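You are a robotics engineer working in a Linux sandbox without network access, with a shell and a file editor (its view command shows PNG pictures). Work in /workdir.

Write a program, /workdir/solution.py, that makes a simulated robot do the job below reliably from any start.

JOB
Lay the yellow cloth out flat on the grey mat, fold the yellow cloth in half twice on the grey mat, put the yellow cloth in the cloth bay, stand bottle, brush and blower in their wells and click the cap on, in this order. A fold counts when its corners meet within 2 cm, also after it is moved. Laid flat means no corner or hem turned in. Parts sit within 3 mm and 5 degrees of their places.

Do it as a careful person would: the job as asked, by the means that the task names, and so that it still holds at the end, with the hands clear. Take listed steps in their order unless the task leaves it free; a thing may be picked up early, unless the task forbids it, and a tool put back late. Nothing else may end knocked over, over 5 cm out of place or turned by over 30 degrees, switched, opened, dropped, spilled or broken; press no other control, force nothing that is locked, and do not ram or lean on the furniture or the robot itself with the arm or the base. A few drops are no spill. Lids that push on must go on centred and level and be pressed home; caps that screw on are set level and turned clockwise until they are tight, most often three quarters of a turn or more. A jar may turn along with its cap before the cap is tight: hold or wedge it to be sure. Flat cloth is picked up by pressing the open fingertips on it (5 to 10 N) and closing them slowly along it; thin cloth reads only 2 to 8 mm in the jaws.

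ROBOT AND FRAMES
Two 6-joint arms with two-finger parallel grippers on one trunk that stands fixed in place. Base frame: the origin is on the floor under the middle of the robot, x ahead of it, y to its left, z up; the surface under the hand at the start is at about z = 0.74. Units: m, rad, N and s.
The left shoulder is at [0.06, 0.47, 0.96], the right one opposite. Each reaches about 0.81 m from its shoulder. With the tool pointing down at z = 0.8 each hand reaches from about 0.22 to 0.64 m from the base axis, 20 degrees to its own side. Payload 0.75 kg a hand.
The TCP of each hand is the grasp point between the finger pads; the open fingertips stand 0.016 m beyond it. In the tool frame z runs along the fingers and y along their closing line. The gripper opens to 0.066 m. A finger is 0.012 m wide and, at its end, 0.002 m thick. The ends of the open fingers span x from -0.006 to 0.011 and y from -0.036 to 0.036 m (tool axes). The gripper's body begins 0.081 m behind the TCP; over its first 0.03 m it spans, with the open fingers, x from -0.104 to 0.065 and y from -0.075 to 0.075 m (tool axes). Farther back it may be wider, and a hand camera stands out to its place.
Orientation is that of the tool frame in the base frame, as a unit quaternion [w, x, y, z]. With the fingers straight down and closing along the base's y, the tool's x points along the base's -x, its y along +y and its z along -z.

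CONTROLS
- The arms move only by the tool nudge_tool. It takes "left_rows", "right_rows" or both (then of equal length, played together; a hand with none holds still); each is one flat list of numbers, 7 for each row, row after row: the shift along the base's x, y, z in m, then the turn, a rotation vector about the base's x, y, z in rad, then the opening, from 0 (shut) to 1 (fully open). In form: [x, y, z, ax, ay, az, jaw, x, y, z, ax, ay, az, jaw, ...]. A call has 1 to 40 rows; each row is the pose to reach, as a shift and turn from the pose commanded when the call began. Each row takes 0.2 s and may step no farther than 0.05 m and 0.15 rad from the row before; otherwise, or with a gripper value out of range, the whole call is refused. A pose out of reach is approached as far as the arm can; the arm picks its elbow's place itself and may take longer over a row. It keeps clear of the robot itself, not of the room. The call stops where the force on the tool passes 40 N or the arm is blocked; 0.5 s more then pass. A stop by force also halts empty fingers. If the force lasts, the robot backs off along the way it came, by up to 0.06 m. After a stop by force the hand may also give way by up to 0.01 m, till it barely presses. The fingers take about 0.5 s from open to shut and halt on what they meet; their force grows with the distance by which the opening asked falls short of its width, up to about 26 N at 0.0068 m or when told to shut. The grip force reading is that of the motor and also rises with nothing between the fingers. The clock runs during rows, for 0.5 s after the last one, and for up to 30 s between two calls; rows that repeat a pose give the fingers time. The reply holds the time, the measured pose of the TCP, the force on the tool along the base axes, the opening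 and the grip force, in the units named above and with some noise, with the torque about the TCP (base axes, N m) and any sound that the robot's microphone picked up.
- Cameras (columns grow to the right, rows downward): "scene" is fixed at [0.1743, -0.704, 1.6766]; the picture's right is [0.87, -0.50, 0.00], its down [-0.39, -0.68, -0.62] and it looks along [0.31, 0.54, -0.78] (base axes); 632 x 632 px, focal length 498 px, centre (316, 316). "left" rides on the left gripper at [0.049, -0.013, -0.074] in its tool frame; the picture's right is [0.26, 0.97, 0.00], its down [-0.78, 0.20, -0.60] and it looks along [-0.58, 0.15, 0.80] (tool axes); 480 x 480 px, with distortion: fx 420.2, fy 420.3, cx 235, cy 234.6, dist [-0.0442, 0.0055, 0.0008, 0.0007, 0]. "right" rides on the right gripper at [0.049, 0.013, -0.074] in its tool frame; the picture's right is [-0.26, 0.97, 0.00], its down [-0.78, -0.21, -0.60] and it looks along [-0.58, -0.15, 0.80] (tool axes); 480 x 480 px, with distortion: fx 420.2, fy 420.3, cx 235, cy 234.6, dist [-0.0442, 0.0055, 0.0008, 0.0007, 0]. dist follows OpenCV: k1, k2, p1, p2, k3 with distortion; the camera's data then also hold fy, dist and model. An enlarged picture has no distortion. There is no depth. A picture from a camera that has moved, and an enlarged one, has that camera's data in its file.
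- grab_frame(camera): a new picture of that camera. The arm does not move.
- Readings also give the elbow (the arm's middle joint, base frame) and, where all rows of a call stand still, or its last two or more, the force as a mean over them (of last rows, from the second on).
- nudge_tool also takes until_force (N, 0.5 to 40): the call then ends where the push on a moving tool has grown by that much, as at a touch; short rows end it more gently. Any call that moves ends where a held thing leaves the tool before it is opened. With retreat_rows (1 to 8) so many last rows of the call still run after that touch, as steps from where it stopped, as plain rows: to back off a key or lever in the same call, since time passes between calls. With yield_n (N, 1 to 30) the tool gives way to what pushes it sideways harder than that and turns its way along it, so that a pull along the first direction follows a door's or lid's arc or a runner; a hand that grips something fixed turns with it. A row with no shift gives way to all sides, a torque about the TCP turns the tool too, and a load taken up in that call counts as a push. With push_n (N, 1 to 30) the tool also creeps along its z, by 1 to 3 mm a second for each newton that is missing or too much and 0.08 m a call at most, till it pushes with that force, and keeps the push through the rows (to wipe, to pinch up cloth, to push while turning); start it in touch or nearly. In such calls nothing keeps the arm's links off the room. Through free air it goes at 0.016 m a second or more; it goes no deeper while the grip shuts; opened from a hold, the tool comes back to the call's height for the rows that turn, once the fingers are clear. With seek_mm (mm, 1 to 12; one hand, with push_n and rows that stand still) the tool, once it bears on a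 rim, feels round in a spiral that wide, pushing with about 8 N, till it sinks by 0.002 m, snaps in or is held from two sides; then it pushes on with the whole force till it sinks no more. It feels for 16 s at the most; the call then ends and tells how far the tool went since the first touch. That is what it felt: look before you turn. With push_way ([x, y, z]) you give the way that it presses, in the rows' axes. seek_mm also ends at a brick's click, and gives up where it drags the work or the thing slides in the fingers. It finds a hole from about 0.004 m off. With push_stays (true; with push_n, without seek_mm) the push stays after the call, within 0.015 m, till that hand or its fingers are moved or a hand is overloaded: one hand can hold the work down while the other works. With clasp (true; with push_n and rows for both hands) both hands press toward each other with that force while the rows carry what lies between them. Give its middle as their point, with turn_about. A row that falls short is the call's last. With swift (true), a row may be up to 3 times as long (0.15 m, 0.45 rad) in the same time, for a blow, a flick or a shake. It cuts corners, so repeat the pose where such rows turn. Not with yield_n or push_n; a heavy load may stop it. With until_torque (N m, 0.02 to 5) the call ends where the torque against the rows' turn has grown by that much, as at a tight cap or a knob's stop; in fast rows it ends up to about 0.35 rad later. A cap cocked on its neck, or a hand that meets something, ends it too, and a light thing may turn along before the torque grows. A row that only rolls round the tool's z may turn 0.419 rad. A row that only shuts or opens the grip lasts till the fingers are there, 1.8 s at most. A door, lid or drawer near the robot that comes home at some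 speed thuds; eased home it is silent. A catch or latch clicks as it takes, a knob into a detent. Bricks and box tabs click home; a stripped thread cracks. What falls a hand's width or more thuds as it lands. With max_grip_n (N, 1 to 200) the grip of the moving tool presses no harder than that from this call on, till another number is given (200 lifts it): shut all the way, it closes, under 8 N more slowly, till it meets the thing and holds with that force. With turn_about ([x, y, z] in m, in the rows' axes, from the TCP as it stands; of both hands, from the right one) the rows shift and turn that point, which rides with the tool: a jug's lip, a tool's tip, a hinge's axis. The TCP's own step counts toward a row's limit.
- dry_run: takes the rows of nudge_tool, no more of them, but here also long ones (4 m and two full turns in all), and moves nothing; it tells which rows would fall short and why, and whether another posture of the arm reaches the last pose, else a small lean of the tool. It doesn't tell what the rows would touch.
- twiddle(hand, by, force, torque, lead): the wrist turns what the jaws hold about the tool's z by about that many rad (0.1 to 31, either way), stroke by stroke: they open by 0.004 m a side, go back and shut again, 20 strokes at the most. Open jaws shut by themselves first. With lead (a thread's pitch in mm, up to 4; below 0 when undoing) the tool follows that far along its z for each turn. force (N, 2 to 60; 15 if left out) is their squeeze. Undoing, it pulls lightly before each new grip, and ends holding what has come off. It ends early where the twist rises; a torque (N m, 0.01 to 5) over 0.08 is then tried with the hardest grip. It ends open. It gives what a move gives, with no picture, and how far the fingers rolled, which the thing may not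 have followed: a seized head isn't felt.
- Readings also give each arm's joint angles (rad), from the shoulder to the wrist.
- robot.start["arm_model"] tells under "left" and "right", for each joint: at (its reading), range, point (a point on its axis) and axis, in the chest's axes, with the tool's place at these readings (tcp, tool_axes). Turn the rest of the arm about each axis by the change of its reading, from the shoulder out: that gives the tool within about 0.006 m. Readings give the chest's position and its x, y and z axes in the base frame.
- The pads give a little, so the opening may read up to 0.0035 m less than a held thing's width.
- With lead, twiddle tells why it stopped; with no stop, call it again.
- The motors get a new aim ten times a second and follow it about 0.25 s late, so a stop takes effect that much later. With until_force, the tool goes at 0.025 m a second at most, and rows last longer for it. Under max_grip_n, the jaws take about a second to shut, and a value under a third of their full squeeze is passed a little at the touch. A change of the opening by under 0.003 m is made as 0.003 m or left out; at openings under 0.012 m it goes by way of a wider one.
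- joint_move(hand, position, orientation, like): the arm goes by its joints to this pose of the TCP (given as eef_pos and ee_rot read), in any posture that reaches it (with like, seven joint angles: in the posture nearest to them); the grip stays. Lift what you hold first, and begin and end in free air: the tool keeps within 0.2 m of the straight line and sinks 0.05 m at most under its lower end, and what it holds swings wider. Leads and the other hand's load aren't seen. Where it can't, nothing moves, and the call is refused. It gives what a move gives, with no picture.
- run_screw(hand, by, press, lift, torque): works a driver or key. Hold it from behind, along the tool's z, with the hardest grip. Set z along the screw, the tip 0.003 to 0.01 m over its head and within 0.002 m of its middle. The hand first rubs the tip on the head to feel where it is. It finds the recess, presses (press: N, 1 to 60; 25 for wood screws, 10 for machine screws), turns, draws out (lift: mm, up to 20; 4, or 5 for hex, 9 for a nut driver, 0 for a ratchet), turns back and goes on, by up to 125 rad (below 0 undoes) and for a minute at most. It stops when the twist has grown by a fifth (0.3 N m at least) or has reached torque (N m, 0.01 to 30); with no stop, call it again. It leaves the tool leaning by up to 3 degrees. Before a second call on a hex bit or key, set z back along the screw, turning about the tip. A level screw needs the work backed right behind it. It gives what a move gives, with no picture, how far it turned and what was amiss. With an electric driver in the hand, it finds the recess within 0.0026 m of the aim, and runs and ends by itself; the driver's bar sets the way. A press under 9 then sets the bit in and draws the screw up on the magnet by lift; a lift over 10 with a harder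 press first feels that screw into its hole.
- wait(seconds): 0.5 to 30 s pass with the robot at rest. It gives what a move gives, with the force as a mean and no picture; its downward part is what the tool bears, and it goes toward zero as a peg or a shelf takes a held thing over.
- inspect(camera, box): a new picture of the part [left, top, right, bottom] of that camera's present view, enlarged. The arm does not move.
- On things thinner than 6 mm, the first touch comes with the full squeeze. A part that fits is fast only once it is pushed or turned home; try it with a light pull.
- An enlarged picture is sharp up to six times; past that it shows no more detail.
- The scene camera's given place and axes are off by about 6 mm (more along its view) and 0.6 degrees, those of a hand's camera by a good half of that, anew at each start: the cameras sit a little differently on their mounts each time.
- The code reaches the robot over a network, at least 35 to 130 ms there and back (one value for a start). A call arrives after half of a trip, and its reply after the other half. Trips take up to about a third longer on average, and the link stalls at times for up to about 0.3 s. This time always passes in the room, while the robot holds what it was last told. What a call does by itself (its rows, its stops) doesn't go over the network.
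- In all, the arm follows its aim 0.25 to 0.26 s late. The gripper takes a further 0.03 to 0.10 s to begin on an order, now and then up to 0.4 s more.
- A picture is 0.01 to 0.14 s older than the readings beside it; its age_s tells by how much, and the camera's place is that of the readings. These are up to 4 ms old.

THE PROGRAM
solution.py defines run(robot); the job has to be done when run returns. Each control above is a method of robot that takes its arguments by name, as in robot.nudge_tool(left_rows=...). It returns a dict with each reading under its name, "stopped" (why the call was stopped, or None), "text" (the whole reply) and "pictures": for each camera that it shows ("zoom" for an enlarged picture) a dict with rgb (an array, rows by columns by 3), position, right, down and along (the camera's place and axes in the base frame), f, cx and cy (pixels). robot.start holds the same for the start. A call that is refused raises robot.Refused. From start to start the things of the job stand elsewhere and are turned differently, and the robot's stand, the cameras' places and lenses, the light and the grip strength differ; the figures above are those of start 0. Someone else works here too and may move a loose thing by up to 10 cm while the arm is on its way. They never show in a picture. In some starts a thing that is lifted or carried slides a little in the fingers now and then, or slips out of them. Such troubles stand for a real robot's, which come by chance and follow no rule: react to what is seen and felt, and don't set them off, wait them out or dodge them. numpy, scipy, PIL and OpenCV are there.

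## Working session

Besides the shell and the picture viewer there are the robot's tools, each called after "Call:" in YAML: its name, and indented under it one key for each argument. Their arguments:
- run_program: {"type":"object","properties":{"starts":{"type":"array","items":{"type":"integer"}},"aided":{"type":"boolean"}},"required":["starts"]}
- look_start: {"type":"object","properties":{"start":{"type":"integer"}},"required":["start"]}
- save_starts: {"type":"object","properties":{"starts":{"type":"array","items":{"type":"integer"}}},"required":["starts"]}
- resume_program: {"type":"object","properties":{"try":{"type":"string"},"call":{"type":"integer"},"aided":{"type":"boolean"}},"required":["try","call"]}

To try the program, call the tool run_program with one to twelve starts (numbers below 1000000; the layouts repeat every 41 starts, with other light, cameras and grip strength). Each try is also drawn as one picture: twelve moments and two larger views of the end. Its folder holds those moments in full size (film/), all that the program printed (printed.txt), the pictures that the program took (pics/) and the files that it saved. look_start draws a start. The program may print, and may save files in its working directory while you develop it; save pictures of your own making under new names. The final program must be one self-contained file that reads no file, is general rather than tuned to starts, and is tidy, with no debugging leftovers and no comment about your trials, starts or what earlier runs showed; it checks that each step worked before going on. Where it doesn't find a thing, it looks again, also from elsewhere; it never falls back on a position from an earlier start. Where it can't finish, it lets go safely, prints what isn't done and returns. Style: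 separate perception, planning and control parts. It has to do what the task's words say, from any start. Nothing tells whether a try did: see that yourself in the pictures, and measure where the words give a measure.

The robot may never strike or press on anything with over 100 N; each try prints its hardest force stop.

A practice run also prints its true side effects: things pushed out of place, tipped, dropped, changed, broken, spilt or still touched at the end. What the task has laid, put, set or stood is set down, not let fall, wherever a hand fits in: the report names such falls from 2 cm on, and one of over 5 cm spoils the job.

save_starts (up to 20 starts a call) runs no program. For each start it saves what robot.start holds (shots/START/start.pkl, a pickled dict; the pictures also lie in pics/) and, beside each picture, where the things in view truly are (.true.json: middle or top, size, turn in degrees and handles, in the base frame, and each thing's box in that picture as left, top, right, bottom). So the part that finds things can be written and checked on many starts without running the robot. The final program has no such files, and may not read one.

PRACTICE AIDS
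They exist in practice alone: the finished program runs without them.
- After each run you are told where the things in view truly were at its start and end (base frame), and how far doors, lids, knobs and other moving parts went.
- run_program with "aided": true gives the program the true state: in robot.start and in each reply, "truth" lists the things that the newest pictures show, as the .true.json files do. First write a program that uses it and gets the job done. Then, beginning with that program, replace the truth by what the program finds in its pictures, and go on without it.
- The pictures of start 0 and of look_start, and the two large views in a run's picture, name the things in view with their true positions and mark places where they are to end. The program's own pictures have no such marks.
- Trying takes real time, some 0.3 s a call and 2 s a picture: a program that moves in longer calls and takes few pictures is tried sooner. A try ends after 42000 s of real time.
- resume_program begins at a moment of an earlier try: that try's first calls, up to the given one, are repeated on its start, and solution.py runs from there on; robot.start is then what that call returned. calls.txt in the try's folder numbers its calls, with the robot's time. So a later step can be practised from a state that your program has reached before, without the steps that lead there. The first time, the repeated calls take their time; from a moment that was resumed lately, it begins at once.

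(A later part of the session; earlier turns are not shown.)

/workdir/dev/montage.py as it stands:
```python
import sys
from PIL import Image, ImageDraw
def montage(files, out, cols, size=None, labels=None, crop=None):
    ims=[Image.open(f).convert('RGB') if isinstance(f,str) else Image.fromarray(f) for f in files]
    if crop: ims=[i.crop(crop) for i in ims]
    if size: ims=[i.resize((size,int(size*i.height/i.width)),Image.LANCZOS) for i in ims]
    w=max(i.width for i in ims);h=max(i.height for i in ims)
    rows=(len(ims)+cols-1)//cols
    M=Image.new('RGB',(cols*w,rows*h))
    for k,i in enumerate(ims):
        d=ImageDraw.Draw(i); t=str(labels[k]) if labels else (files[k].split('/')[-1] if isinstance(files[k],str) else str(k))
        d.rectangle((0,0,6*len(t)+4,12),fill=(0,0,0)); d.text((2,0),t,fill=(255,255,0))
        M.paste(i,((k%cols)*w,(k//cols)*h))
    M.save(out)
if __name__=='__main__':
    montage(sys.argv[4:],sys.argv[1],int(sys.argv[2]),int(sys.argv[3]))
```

```bash
mkdir -p /workdir/dev && cd /workdir && cat > dev/base.py <<'EOF'
"""development helpers: kinematics and plain motion"""
import numpy as np, pickle, time
from scipy.spatial.transform import Rotation as Rot
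np.set_printoptions(precision=4,suppress=True,linewidth=160)
SH={'left':np.array([0.06,0.47,0.96]),'right':np.array([0.06,-0.47,0.96])}
SG={'left':-1.,'right':1.}
LO=np.array([-3.054,-1.815,0.035,-3.054,-1.832,-3.054]);HI=np.array([3.054,1.221,3.106,3.054,2.199,3.054])
def Rz(a): c,s=np.cos(a),np.sin(a); return np.array([[c,-s,0],[s,c,0],[0,0,1.]])
def Ry(a): c,s=np.cos(a),np.sin(a); return np.array([[c,0,s],[0,1.,0],[-s,0,c]])
def Rx(a): c,s=np.cos(a),np.sin(a); return np.array([[1.,0,0],[0,c,-s],[0,s,c]])
def joints(hand,r):
    q=np.array(r[hand+'_joint angles'])[[0,1,3,4,5,6]]; q[[0,3,5]]*=SG[hand]; return q
def fk(hand,q):
    R=Rz(q[0])@Ry(q[1]); p=SH[hand]+R@[0.0595,0,0.3]
    R=R@Ry(q[2]); p=p+R@[0,0,0.3]
    R=R@Rz(q[3])@Ry(q[4])@Rz(q[5]); return p+R@[0,0,0.1997],R
def ik(hand,p,R,like=None):
    w=p-0.1997*R[:,2]-SH[hand]
    q0=np.arctan2(w[1],w[0]); r=np.hypot(w[0],w[1]); d=np.hypot(r,w[2])
    L1=np.hypot(0.0595,0.3);L2=0.3;o=np.arctan2(0.0595,0.3)
    c=(d*d-L1*L1-L2*L2)/(2*L1*L2)
    if abs(c)>1: return None
    e=np.arccos(c); a=np.arctan2(r,w[2])-np.arctan2(L2*np.sin(e),L1+L2*np.cos(e))
    q1=a-o;q2=e+o
    M=(Rz(q0)@Ry(q1+q2)).T@R
    sols=[]
    for s in (1,-1):
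        q4=s*np.arccos(np.clip(M[2,2],-1,1)); q3=np.arctan2(s*M[1,2],s*M[0,2]); q5=np.arctan2(s*M[2,1],-s*M[2,0])
        q=np.array([q0,q1,q2,q3,q4,q5])
        if np.all(q>=LO) and np.all(q<=HI): sols.append(q)
    if not sols: return None
    like=np.array([0,0,1.5,0,1.5,0]) if like is None else like
    return min(sols,key=lambda q:np.abs(q-like).sum())
def toolR(az=0.,tilt=0.,roll=0.):
    """tool tilted outwards along azimuth az; roll about the vertical sense"""
    return Rz(az)@Ry(np.pi-tilt)@Rz(-roll)
def pose(hand,r):
    return np.array(r[hand+'_eef_pos']),Rot.from_quat(np.roll(r[hand+'_ee_rot'],-1)).as_matrix()
class Bot:
    def __init__(s,robot):
        s.robot=robot; s.r=robot.start; s.log=[]
        if 'left_eef_pos' not in s.r: s.r=robot.wait(seconds=0.5)
        s.jaw={h:min(1,s.r[h+'_opening']/0.066) if s.r[h+'_grasp_force']<3 else 0 for h in SH}
    def pose(s,h): return pose(h,s.r)
    def q(s,h): return joints(h,s.r)
    def call(s,name,**k):
        r=getattr(s.robot,name)(**k)
        if 'left_eef_pos' in r: s.r=r
        if r['stopped']: print('STOPPED',r['stopped'])
        return r
    def path(s,paths,v=0.04,w=0.13,jaw=None,hold=0,joint=False,**k):
        """paths: hand -> list of (p,R), all the same length"""
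        jaw=jaw or {}
        cur={h:s.pose(h) for h in paths}; P={h:[] for h in paths}; last=dict(cur); qs={h:s.q(h) for h in paths}
        for i in range(len(next(iter(paths.values())))):
            if joint:
                q1={h:ik(h,*paths[h][i],like=qs[h]) for h in paths}
                n=1
                while True:
                    seg={h:[fk(h,qs[h]+(q1[h]-qs[h])*t/n) for t in range(n+1)] for h in paths}
                    if all(np.linalg.norm(a[0]-b[0])<v and Rot.from_matrix(a[1]@b[1].T).magnitude()<w for h in paths for a,b in zip(seg[h],seg[h][1:])) and all(np.abs(q1[h]-qs[h]).max()/n<0.2 for h in paths): break
                    n+=1
                for h in paths: P[h]+=seg[h][1:]; qs[h]=q1[h]
                continue
            n=1
            for h in paths:
                p,R=paths[h][i]; n=max(n,int(np.ceil(np.linalg.norm(p-last[h][0])/v)),int(np.ceil(Rot.from_matrix(R@last[h][1].T).magnitude()/w)))
            for h in paths:
                p,R=paths[h][i]; rv=Rot.from_matrix(R@last[h][1].T).as_rotvec()
                for t in np.arange(1,n+1)/n: P[h].append((last[h][0]+t*(p-last[h][0]),Rot.from_rotvec(t*rv).as_matrix()@last[h][1]))
                last[h]=(np.array(p),R)
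        for h in paths:
            P[h]+=[P[h][-1]]*hold
            if h in jaw: s.jaw[h]=jaw[h]
        N=len(next(iter(P.values())))
        for a in range(0,N,40):
            rows={}
            for h in paths:
                p0,R0=cur[h] if a==0 else P[h][a-1]
                rows[h+'_rows']=[float(x) for p,R in P[h][a:a+40] for x in (*(p-p0),*Rot.from_matrix(R@R0.T).as_rotvec(),s.jaw[h])]
            r=s.call('nudge_tool',**rows,**k)
            if r['stopped']: break
        return r
    def go(s,h,p,R=None,jaw=None,**k):
        return s.path({h:[(np.array(p,float),s.pose(h)[1] if R is None else R)]},jaw=None if jaw is None else {h:jaw},**k)
    def grip(s,h,jaw,**k):
        s.jaw[h]=jaw; return s.call('nudge_tool',**{h+'_rows':[0,0,0,0,0,0,jaw]},**k)
    def snap(s,cam,box=None,tag=''):
        r=s.robot.grab_frame(camera=cam) if box is None else s.robot.inspect(camera=cam,box=[int(b) for b in box])
        pic=next(iter(r['pictures'].values()))
        s.log.append(dict(cam=cam,box=box,tag=tag,pic=pic,read={k:v for k,v in s.r.items() if k not in('pictures','text')},truth=r.get('truth')))
        return pic
    def truth(s,name,cam='scene'):
        t=s.r.get('truth') or []
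        return next((x for x in t if x['name']==name),None)
    def save(s): pickle.dump(s.log,open('log.pkl','wb'))
CAMP={'left':np.array([0.0485,-0.013,-0.0735]),'right':np.array([0.0485,0.013,-0.0735])}
def camR(h):
    g=SG[h]; a=np.array([-0.5765,-0.153*g,0.8027]); r=np.array([-0.2565*g,0.9665,0]); a/=np.linalg.norm(a); r-=a*(a@r); r/=np.linalg.norm(r)
    return np.c_[r,np.cross(a,r),a]
def look_pose(h,target,R,dist):
    Rc=R@camR(h); c=np.array(target)-Rc[:,2]*dist
    return c-R@CAMP[h],R
EOF
cat > solution.py <<'EOF'
import sys; sys.path.insert(0,'/workdir/dev')
from base import *
def run(robot):
    b=Bot(robot); rng=np.random.default_rng(1)
    T={x['name']:x for x in robot.start['truth']}
    bay=np.array(T['cloth bay']['top']); mat=bay+[0.012,0.35,-0.012]
    b.snap('left');b.snap('right')
    park={'left':(np.array([0.25,0.62,1.1]),toolR(0.67)),'right':(np.array([0.25,-0.7,1.1]),toolR(-0.8))}
    b.path({h:[park[h]] for h in park},joint=True)
    b.snap('scene')
    for h in ['right','left']:
        n=0;tries=0
        while n<(36 if h=='right' else 24):
            tries+=1
            tgt=(bay+[0.03,0,0] if (h=='right' and n%3) else mat+[0,0.1 if h=='left' else -0.1,0])+np.r_[rng.uniform(-.05,.05,2),0]
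            d=tgt-SH[h]; az=np.arctan2(d[1],d[0])
            R=toolR(az+rng.uniform(-.7,.7),rng.uniform(-.7,.5),rng.uniform(-1.2,1.2))
            p,R=look_pose(h,tgt,R,rng.uniform(.28,.55))
            q=ik(h,p,R)
            if q is None or p[2]<0.92 or p[0]>0.55 or p[0]<0.15 or q[4]<0.4 or q[4]>2.1 or abs(q[3])>1.2 or q[2]<0.4 or abs(q[5])>2.6: continue
            if (R@camR(h))[2,2]>-0.6: continue
            q0=b.q(h)
            if min(fk(h,q0+(q-q0)*t)[0][2] for t in np.linspace(0,1,10))<0.91: continue
            t=time.time()
            r=b.go(h,p,R,joint=True,hold=2)
            p1,R1=b.pose(h)
            print(h,n,q,'err',(p1-p)*1000,np.degrees(Rot.from_matrix(R1@R.T).as_rotvec()),'fk',(fk(h,b.q(h))[0]-p1)*1000,r[h+'_wrist_force'],r['clock'],round(time.time()-t,1))
            b.snap(h); n+=1
        b.go(h,*park[h],joint=True)
    b.save()
EOF
```

```text
(no output)
```

Call:
run_program:
  starts: [2,3,24]
  aided: true

```text
start 2: the program ran to its end; ended at 196 s after 126 calls; force stops 0; side effects: none; picture: runs/005_start2/film.png
truly, at the start (base frame, m): yellow cloth middle [0.498, 0.123, 0.76], its own corners [[0.409, 0.2, 0.75], [0.433, 0.126, 0.741], [0.521, 0.012, 0.742], [0.519, 0.205, 0.752]], 24% lying open; cloth bay top [0.473, -0.47, 0.752], turned -90.0 degrees; screen cleaner bottle middle [0.323, -0.343, 0.799], turned 158.0 degrees; red vent brush middle [0.329, -0.498, 0.79], turned -90.0 degrees; black dust blower middle [0.329, -0.565, 0.798], turned -90.0 degrees; blue spray cap middle [0.329, -0.44, 0.762], turned -90.0 degrees; cleaning board middle [0.467, -0.47, 0.744], turned -90.0 degrees; blue cleaning case middle [0.502, -0.47, 0.762], turned -90.0 degrees; white lead plug middle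 [0.596, -0.643, 0.752], turned 0.0 degrees
truly, at the end (base frame, m): yellow cloth middle [0.498, 0.123, 0.76], its own corners [[0.409, 0.2, 0.75], [0.433, 0.126, 0.741], [0.521, 0.012, 0.742], [0.519, 0.205, 0.752]], 24% lying open; grey mat top [0.485, -0.12, 0.74], turned -90.0 degrees; cloth bay top [0.473, -0.47, 0.752], turned -90.0 degrees; screen cleaner bottle middle [0.323, -0.343, 0.799], turned 158.0 degrees; red vent brush middle [0.329, -0.498, 0.79], turned -90.0 degrees; blue spray cap middle [0.329, -0.44, 0.762], turned -90.0 degrees
 0.8606] err [-2.1214 -2.32    0.5803] [-0.4276  0.2343  0.4414] fk [-0.1237 -0.4124  0.2752] [-0.5, -1.0, 1.3] 157.1 7.9
left 10 [-1.1992  0.3184  0.939   0.0229  1.9655 -0.4363] err [ 5.9104 -6.3899 -8.8789] [ 1.872   0.3861 -0.3619] fk [-0.459   0.064   0.3648] [7.4, -17.7, 8.6] 159.7 8.4
left 11 [-1.063   0.3009  1.2388  0.0018  1.649  -0.2097] err [-3.9156  4.4626 -0.5205] [-0.0654  0.5995  0.3311] fk [0.0426 0.6405 0.3508] [7.4, -14.6, 4.6] 161.3 5.5
left 12 [-0.9102 -0.0822  1.7585  0.0473  1.3261  0.4283] err [0.1168 1.4248 5.6773] [-0.8351  1.1186 -0.3977] fk [0.0096 0.1686 0.0561] [6.9, -9.9, 3.8] 163.3 6.8
left 13 [-0.8429  0.1426  1.4235  0.0623  1.4854  0.4441] err [-4.0412  3.4247  5.2895] [-0.8954 -0.7155 -0.1962] fk [ 0.2056  0.3874 -0.4665] [-8.2, 8.4, -6.1] 164.7 4.8
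left 14 [-0.7501  0.4205  0.812   0.0944  2.0085  0.5261] err [ 1.6883 -3.6162  1.1042] [-0.3079  0.1654 -0.0808] fk [-0.0065 -0.1032 -0.1184] [-14.0, 12.6, -11.8] 166.5 5.4
left 15 [-0.7687  0.0881  1.6849  0.0081  1.2489  0.6248] err [ 3.3609  0.9589 -9.3186] [1.1783 0.6594 0.4697] fk [ 0.2852  0.5255 -0.362 ] [10.1, -9.3, 1.9] 168.5 6.3
left 16 [-0.8513  0.5364  1.0569  0.0303  1.6894  0.2583] err [-2.8099  2.474   7.7088] [-0.7683 -1.3948 -0.4508] fk [-0.332  -0.0484  0.2179] [-10.7, 13.5, -5.7] 170.3 6.1
left 17 [-0.8254  0.1729  1.7792 -0.1479  0.9292  0.2192] err [  0.1086  -2.8535 -10.0795] [ 1.5687  1.1094 -0.4934] fk [0.2865 0.1469 0.6207] [8.2, -9.5, -1.0] 172.1 5.6
left 18 [-1.2322  0.8286  0.7336  0.1679  1.4003 -1.5472] err [1.6091 3.3383 6.9386] [ 1.9731 -1.7049  1.038 ] fk [-0.795  -0.0318 -0.6437] [-7.2, 22.8, -4.7] 175.4 10.0
left 19 [-0.7396  0.4422  1.2704  0.0021  1.451   0.7805] err [ -0.0919  -4.9395 -11.3319] [1.6481 2.7005 0.2043] fk [0.2051 0.2868 0.329 ] [11.8, -12.2, 0.3] 179.4 13.4
left 20 [-1.0446  0.5703  1.0818  0.0053  1.5208 -0.4763] err [-0.2737  3.4856 13.9391] [ 1.0624 -1.7975 -0.2248] fk [0.0812 0.0085 0.6518] [-9.3, 16.0, -5.8] 182.0 8.0
left 21 [-0.5274  0.538   1.0538 -0.0964  1.4418  1.4548] err [-2.0897 -2.5501 -0.2818] [-0.1852  1.6691 -0.1879] fk [-0.1885  0.4553 -0.2514] [-10.7, 5.8, -2.5] 185.2 10.8
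left 22 [-1.2273  0.2019  1.4268  0.0944  1.3547 -0.9894] err [ 4.0047  0.0963 -9.8656] [3.0448 0.6816 0.3772] fk [-0.4845  0.2375  0.2466] [5.7, -14.9, 3.7] 189.0 13.0
left 23 [-1.3995  0.3021  1.5472  0.2203  1.0843 -1.147 ] err [-2.0187  2.6649 16.0676] [-1.8511 -0.5647 -0.3057] fk [0.2225 0.0024 0.2714] [0.9, -2.2, 5.5] 190.6 4.7

start 3: the program ran to its end; ended at 208 s after 126 calls; force stops 0; side effects: none; picture: runs/005_start3/film.png
truly, at the start (base frame, m): yellow cloth middle [0.528, 0.272, 0.758], its own corners [[0.437, 0.341, 0.745], [0.431, 0.246, 0.741], [0.608, 0.191, 0.742], [0.555, 0.381, 0.741]], 24% lying open; cloth bay top [0.473, -0.42, 0.752], turned -90.0 degrees; screen cleaner bottle middle [0.318, -0.313, 0.799], turned 10.0 degrees; red vent brush middle [0.304, -0.456, 0.79], turned 25.0 degrees; black dust blower middle [0.329, -0.515, 0.798], turned -90.0 degrees; blue spray cap middle [0.329, -0.39, 0.762], turned -90.0 degrees; cleaning board middle [0.467, -0.42, 0.744], turned -90.0 degrees; blue cleaning case middle [0.502, -0.42, 0.762], turned -90.0 degrees
truly, at the end (base frame, m): yellow cloth middle [0.528, 0.272, 0.758], its own corners [[0.437, 0.341, 0.745], [0.431, 0.246, 0.741], [0.608, 0.191, 0.742], [0.555, 0.381, 0.741]], 24% lying open; grey mat top [0.485, -0.07, 0.74], turned -90.0 degrees; screen cleaner bottle middle [0.318, -0.313, 0.799], turned 10.0 degrees; red vent brush middle [0.304, -0.456, 0.79], turned 25.0 degrees; black dust blower middle [0.329, -0.515, 0.798], turned -90.0 degrees
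 [ 2.2531 -1.1415 -2.0329] [ 0.8762 -0.3533  0.0134] fk [0.006  0.012  0.3266] [3.5, -3.6, 2.7] 167.7 8.7
left 10 [-0.6585  0.6094  1.0458 -0.0548  1.6588  0.883 ] err [ -3.4877  -1.4732 -15.7197] [1.5582 2.9258 0.2427] fk [-0.0583  0.1836  0.0744] [15.3, -11.9, 0.6] 171.5 12.4
left 11 [-1.0693  0.4594  0.791  -0.0526  2.0502 -0.4993] err [ 4.5241 -4.4374  2.547 ] [ 3.1436 -1.3154 -0.8934] fk [-0.2424 -0.1906  0.4314] [9.2, -16.3, 7.4] 174.3 8.7
left 12 [-1.175   0.1677  1.1575  0.0198  1.8983 -0.4675] err [0.0246 0.5135 6.8211] [-0.3033 -0.0086  0.082 ] fk [-0.1079  0.2286 -0.2706] [6.9, -14.2, 8.4] 176.1 4.9
left 13 [-0.6896  0.8088  0.7257 -0.1573  1.8139 -0.0626] err [-5.4156  5.3368  8.3671] [-1.3855 -0.5221  0.4551] fk [ 0.0608  0.9506 -0.1464] [-14.1, 10.6, -1.5] 179.0 10.2
left 14 [-1.0253  0.1645  1.433   0.0011  1.5913 -0.2249] err [  5.7742  -2.3163 -10.0205] [ 1.0168  0.7142 -0.0802] fk [-0.0752 -0.2346  0.2419] [8.0, -11.6, 2.6] 181.4 7.3
left 15 [-0.8577 -0.2115  1.8943  0.0467  1.3194  0.4324] err [-3.7724 -0.9638  6.0773] [-0.8477  0.915  -0.1147] fk [-0.1526 -0.1503  0.2511] [5.8, -9.6, 2.4] 183.6 6.9
left 16 [-0.7914  0.0165  1.5845  0.0623  1.4504  0.444 ] err [-1.7867  2.8704  4.9895] [-1.2296 -0.983  -0.1705] fk [0.0246 0.3076 0.0896] [-7.1, 5.7, -5.8] 185.2 5.1
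left 17 [-0.691   0.2636  1.0545  0.0913  1.9231  0.519 ] err [ 1.9094 -0.9172  0.4042] [ 0.393   0.3197 -0.0762] fk [-0.0129 -0.1558  0.2822] [-8.9, 7.8, -6.7] 187.0 5.1
left 18 [-0.7032 -0.0319  1.8325  0.0065  1.221   0.6377] err [ 0.8021  0.1798 -8.6186] [0.83   1.1003 0.2589] fk [-0.4099 -0.3161  0.0853] [9.7, -7.3, 1.5] 189.2 7.2
left 19 [-0.7944  0.395   1.287   0.0298  1.6008  0.2539] err [-1.9585  2.3203  8.4088] [-0.5329 -1.5381 -0.2147] fk [ 0.3218 -0.0843  0.7901] [-8.7, 10.2, -3.2] 191.0 6.0
left 20 [-0.7723  0.0601  1.9304 -0.1537  0.8919  0.2316] err [ -0.2068  -1.7353 -10.4795] [ 1.5977  1.1966 -0.2855] fk [-0.2575  0.0316  0.6194] [8.2, -9.7, -1.1] 192.9 6.6
left 21 [-1.2037  0.6519  1.0556  0.1785  1.2615 -1.5984] err [1.632  2.0114 7.7386] [ 2.0177 -1.8168  0.558 ] fk [-0.1312 -0.1184  0.7172] [-2.8, 9.1, 0.7] 196.3 11.3
left 22 [-0.6733  0.3128  1.4725  0.0024  1.3783  0.7916] err [  0.3437  -2.9711 -11.6319] [1.2677 2.8635 0.4648] fk [-0.1013 -0.1479  0.5989] [9.9, -9.5, -0.4] 200.6 13.7
left 23 [-1.0037  0.4294  1.3154  0.0049  1.4281 -0.4906] err [-0.332   3.2106 13.5391] [ 1.3495 -1.8675 -0.4986] fk [-0.3192 -0.1001 -0.5876] [-6.1, 10.2, -2.1] 203.3 9.5

start 24: the program ran to its end; ended at 201 s after 126 calls; force stops 0; side effects: none; picture: runs/005_start24/film.png
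truly, at the start (base frame, m): yellow cloth middle [0.468, 0.249, 0.759], its own corners [[0.349, 0.257, 0.747], [0.408, 0.193, 0.746], [0.59, 0.211, 0.745], [0.441, 0.353, 0.741]], 22% lying open; grey mat top [0.485, -0.07, 0.74], turned -90.0 degrees; cloth bay top [0.473, -0.42, 0.752], turned -90.0 degrees; screen cleaner bottle middle [0.3, -0.445, 0.799], turned 164.0 degrees; red vent brush middle [0.346, -0.46, 0.79], turned 88.0 degrees; black dust blower middle [0.326, -0.544, 0.798], turned 5.0 degrees; blue spray cap middle [0.339, -0.339, 0.762], turned 138.0 degrees; cleaning board middle [0.467, -0.42, 0.744], turned -90.0 degrees; blue cleaning case middle [0.502, -0.42, 0.762], turned -90.0 degrees
truly, at the end (base frame, m): yellow cloth middle [0.468, 0.249, 0.759], its own corners [[0.349, 0.257, 0.747], [0.408, 0.193, 0.746], [0.59, 0.211, 0.745], [0.441, 0.353, 0.741]], 22% lying open; grey mat top [0.485, -0.07, 0.74], turned -90.0 degrees; cloth bay top [0.473, -0.42, 0.752], turned -90.0 degrees; screen cleaner bottle middle [0.3, -0.445, 0.799], turned 164.0 degrees; red vent brush middle [0.346, -0.46, 0.79], turned 88.0 degrees; black dust blower middle [0.326, -0.544, 0.798], turned 5.0 degrees; blue spray cap middle [0.339, -0.339, 0.762], turned 138.0 degrees
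r [-0.1469 -1.3415 -0.3329] [ 0.7559 -0.3502 -0.2123] fk [-0.2032  0.2532 -0.1882] [-9.7, 16.5, -4.6] 162.4 8.0
left 10 [-0.6585  0.6094  1.0458 -0.0548  1.6588  0.883 ] err [ -0.9877  -1.9732 -14.7197] [1.9188 2.9259 0.6203] fk [0.2819 0.1163 0.5436] [15.6, -12.0, 1.9] 166.0 12.1
left 11 [-1.0693  0.4594  0.791  -0.0526  2.0502 -0.4993] err [ 4.0241 -5.4374  2.647 ] [ 2.7721 -1.3084 -1.125 ] fk [-0.2616  0.0001  0.1482] [-0.5, -0.3, -5.7] 168.7 9.4
left 12 [-1.175   0.1677  1.1575  0.0198  1.8983 -0.4675] err [-1.0754  0.5135  4.9211] [-0.3003 -0.0235  0.4437] fk [-0.1092 -0.0983 -0.2564] [5.7, -13.0, 7.1] 170.4 6.0
left 13 [-0.6896  0.8088  0.7257 -0.1573  1.8139 -0.0626] err [-6.4156  8.3368  7.6671] [-0.8023 -0.4954  0.1604] fk [0.0178 0.557  0.5639] [-13.6, 11.8, -2.7] 173.2 10.6
left 14 [-1.0253  0.1645  1.433   0.0011  1.5913 -0.2249] err [ 7.3742 -4.4163 -8.0205] [ 0.6977  0.8538 -0.3295] fk [ 0.0039 -0.0606  0.2814] [8.2, -10.9, 3.6] 175.5 8.3
left 15 [-0.8577 -0.2115  1.8943  0.0467  1.3194  0.4324] err [-1.2724 -0.2638  4.6773] [-1.2278  0.7803 -0.225 ] fk [-0.1972  0.0072  0.014 ] [5.6, -7.9, 3.6] 177.6 6.1
left 16 [-0.7914  0.0165  1.5845  0.0623  1.4504  0.444 ] err [-4.8867  1.6704  4.4895] [-0.7032 -0.654  -0.3057] fk [-0.4273 -0.2269 -0.5   ] [-7.0, 7.2, -4.4] 179.0 4.5
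left 17 [-0.691   0.2636  1.0545  0.0913  1.9231  0.519 ] err [ 2.1094 -1.3172  0.3042] [-0.0535 -0.3659  0.2028] fk [ 0.2505 -0.0019  0.0978] [-11.4, 8.8, -8.6] 180.7 5.0
left 18 [-0.7032 -0.0319  1.8325  0.0065  1.221   0.6377] err [ 2.1021  2.3798 -6.4186] [1.1013 1.4658 0.5098] fk [-0.2267  0.0835  0.3937] [9.0, -7.4, 1.4] 182.6 5.7
left 19 [-0.7944  0.395   1.287   0.0298  1.6008  0.2539] err [-2.3585 -1.1797  6.4088] [-0.4971 -1.4088 -0.721 ] fk [-0.0784 -0.116  -0.1219] [-9.4, 9.7, -4.6] 184.2 5.0
left 20 [-0.7723  0.0601  1.9304 -0.1537  0.8919  0.2316] err [-0.6068  0.5647 -7.6795] [ 1.128   0.8238 -0.0005] fk [-1.001   0.0348 -0.3995] [8.6, -8.2, -0.4] 186.1 5.9
left 21 [-1.2037  0.6519  1.0556  0.1785  1.2615 -1.5984] err [1.032  2.4114 4.9386] [ 1.732  -1.4048  0.3707] fk [-0.1532  0.1965 -0.4665] [-5.9, 16.2, -2.5] 189.3 12.3
left 22 [-0.6733  0.3128  1.4725  0.0024  1.3783  0.7916] err [ 0.3437 -3.3711 -9.1319] [1.1976 2.6148 0.3779] fk [ 0.2631  0.4659 -0.0008] [5.1, -5.3, -2.2] 193.4 14.7
left 23 [-1.0037  0.4294  1.3154  0.0049  1.4281 -0.4906] err [ 0.268   2.8106 11.8391] [ 0.9091 -1.7549 -0.2727] fk [-0.2276  0.4412 -0.104 ] [-7.4, 11.1, -3.5] 196.1 9.6
```

```bash
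cd /workdir; ls runs
```

```text
004_start0
005_start2
005_start24
005_start3
```

```bash
cd /workdir; python3 - <<'EOF'
import sys,pickle; sys.path.insert(0,'dev')
from montage import montage
L=pickle.load(open('runs/005_start2/log.pkl','rb'))
idx=list(range(2,14))+list(range(39,47))
montage([L[i]['pic']['rgb'] for i in idx],'dev/m1.png',5,380,idx)
EOF
df -h /workdir | tail -1; du -sh runs
```

```text
/dev/vda        252G  1.8G   80G   3% /
204M	runs
```

View /workdir/dev/m1.png

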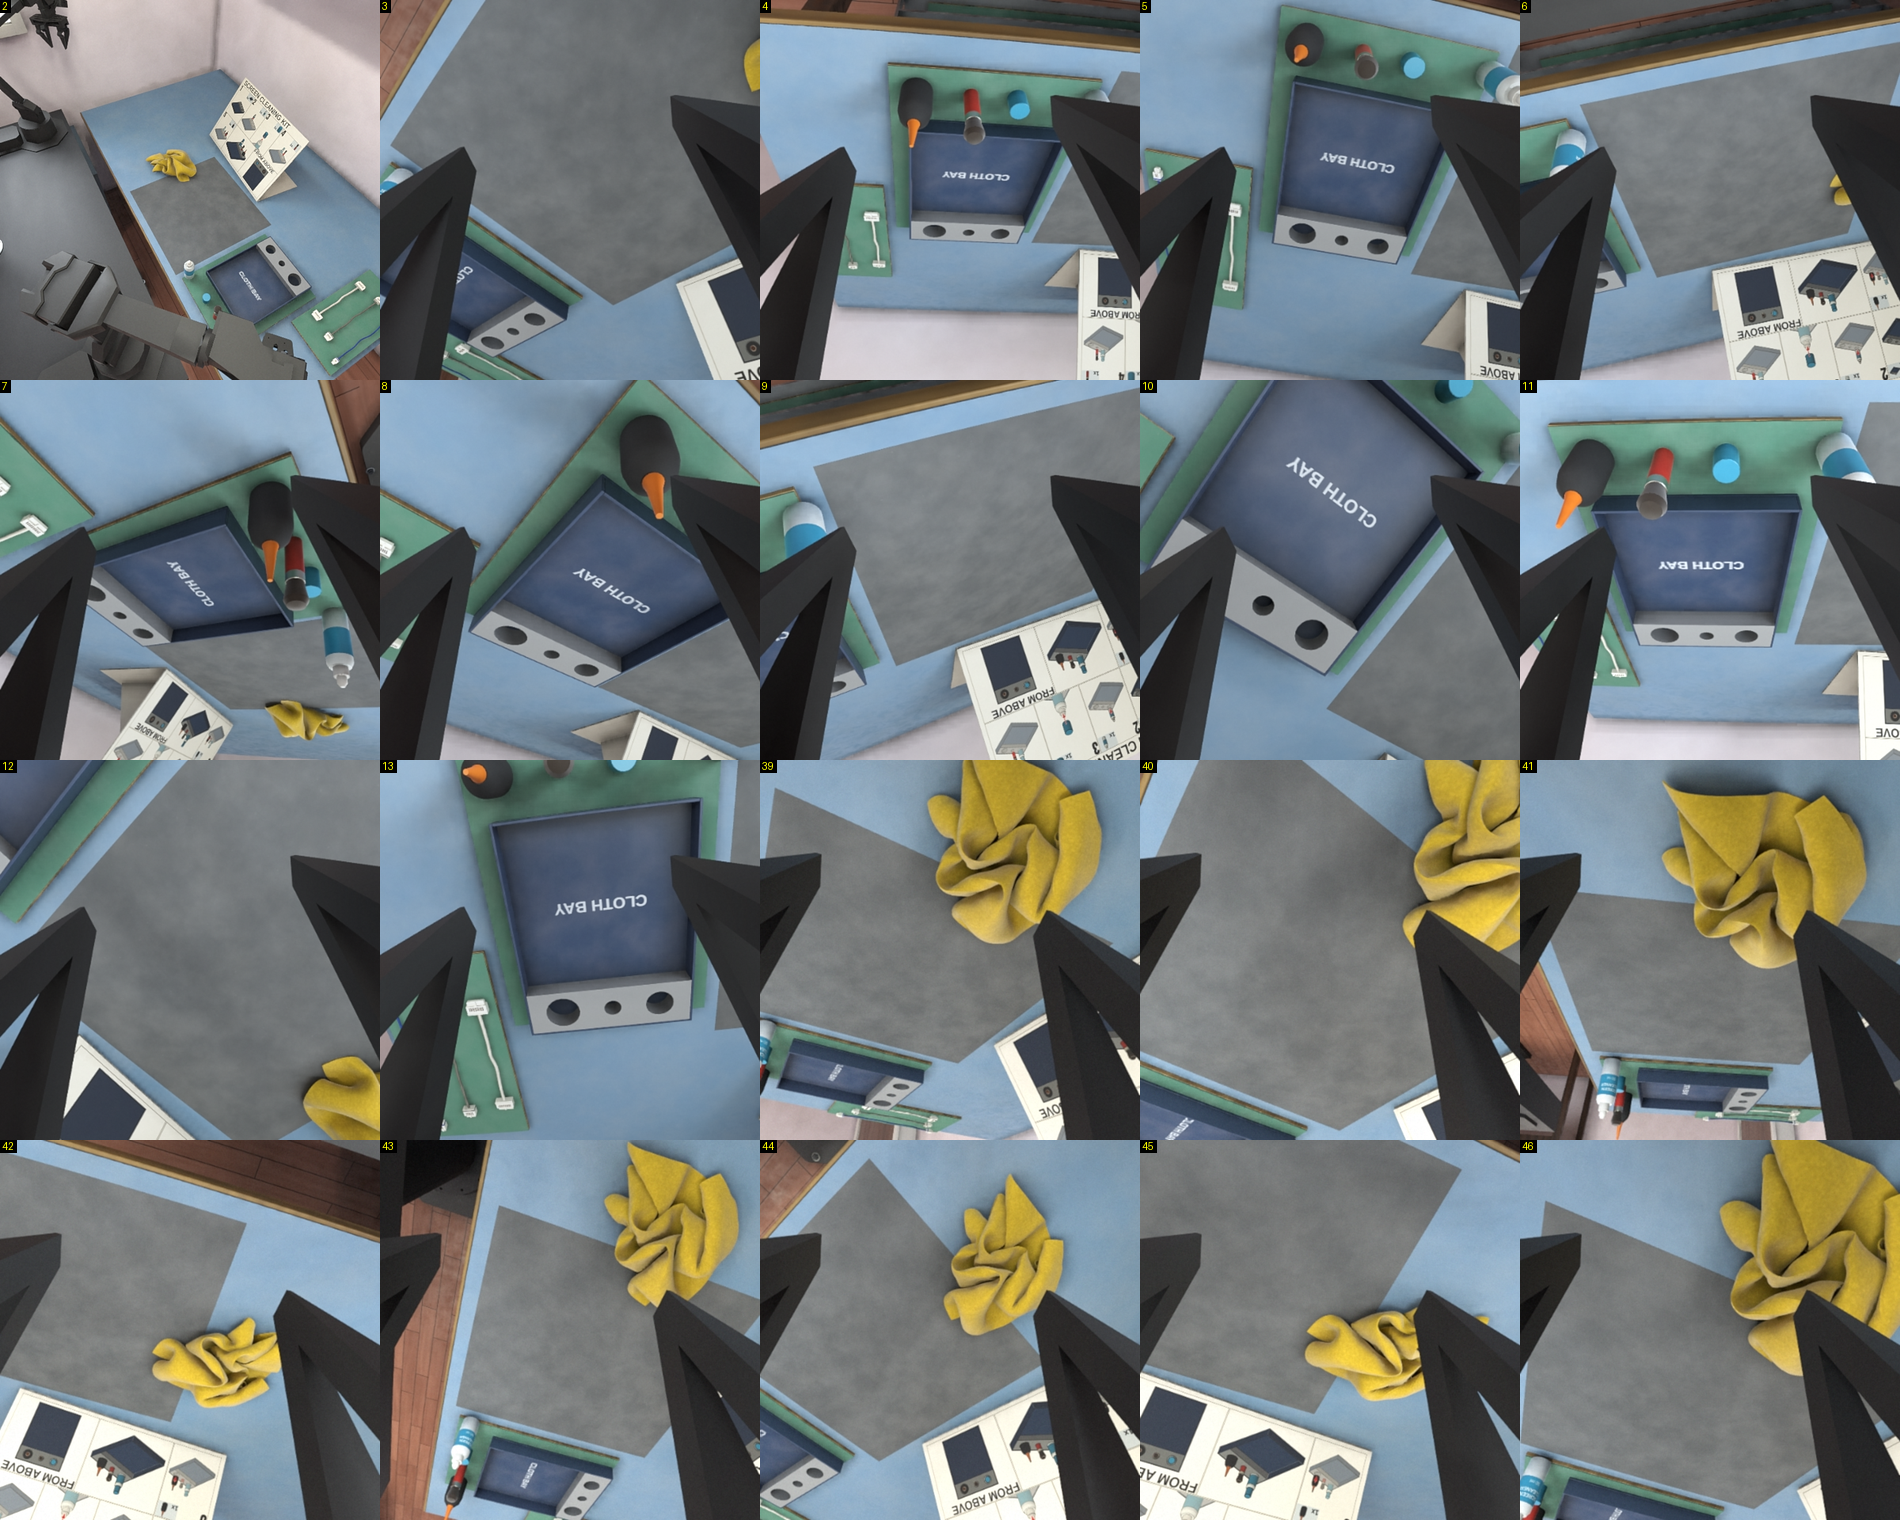

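```bash
cd /workdir; cat > dev/vis.py <<'EOF'
import numpy as np, cv2
from scipy.spatial.transform import Rotation as Rot
class Cam:
    def __init__(s,pic):
        s.rgb=pic['rgb']; s.p=np.array(pic['position'],float)
        s.R=Rot.from_matrix(np.c_[pic['right'],pic['down'],pic['along']]).as_matrix()
        s.f=np.array([pic['f'],pic.get('fy',pic['f'])]); s.c=np.array([pic['cx'],pic['cy']]); s.k=np.array(pic.get('dist',np.zeros(5)),float)
    def proj(s,X,p=None,R=None):
        p=s.p if p is None else p; R=s.R if R is None else R
        Y=(np.asarray(X)-p)@R; z=np.maximum(Y[...,2],1e-3); x=np.clip(Y[...,0]/z,-2,2); y=np.clip(Y[...,1]/z,-2,2)
        k=s.k; r2=x*x+y*y; g=1+r2*(k[0]+r2*(k[1]+r2*k[4]))
        return np.stack([x*g+2*k[2]*x*y+k[3]*(r2+2*x*x),y*g+k[2]*(r2+2*y*y)+2*k[3]*x*y],-1)*s.f+s.c
    def ray(s,uv):
        uv=np.asarray(uv,float); K=np.array([[s.f[0],0,s.c[0]],[0,s.f[1],s.c[1]],[0,0,1]])
        n=cv2.undistortPoints(uv.reshape(-1,1,2),K,s.k).reshape(uv.shape)
        d=np.concatenate([n,np.ones(n.shape[:-1]+(1,))],-1)@s.R.T
        return d/np.linalg.norm(d,axis=-1,keepdims=True)
    def onplane(s,uv,z):
        d=s.ray(uv); return s.p+d*((z-s.p[2])/d[...,2])[...,None]
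EOF
python3 - <<'EOF'
import sys,pickle,cv2,numpy as np; sys.path.insert(0,'dev')
from montage import montage
from vis import *
ims=[]
for run,i in [(2,13),(2,10),(3,11),(24,13)]:
    L=pickle.load(open(f'runs/005_start{run}/log.pkl','rb'))
    c=Cam(L[i]['pic']); im=cv2.resize(c.rgb,None,fx=2,fy=2,interpolation=cv2.INTER_CUBIC)
    by=-0.47 if run==2 else -0.42
    for x in (0.371,0.633):
        for y in (-.103,.103):
            u=(c.proj(np.array([x,by+y,0.776]))+.5)*2; cv2.circle(im,(int(u[0]),int(u[1])),4,(255,0,0),-1)
    ims.append(im)
montage(ims,'dev/m1.png',2,900)
EOF
```

```text
(no output)
```

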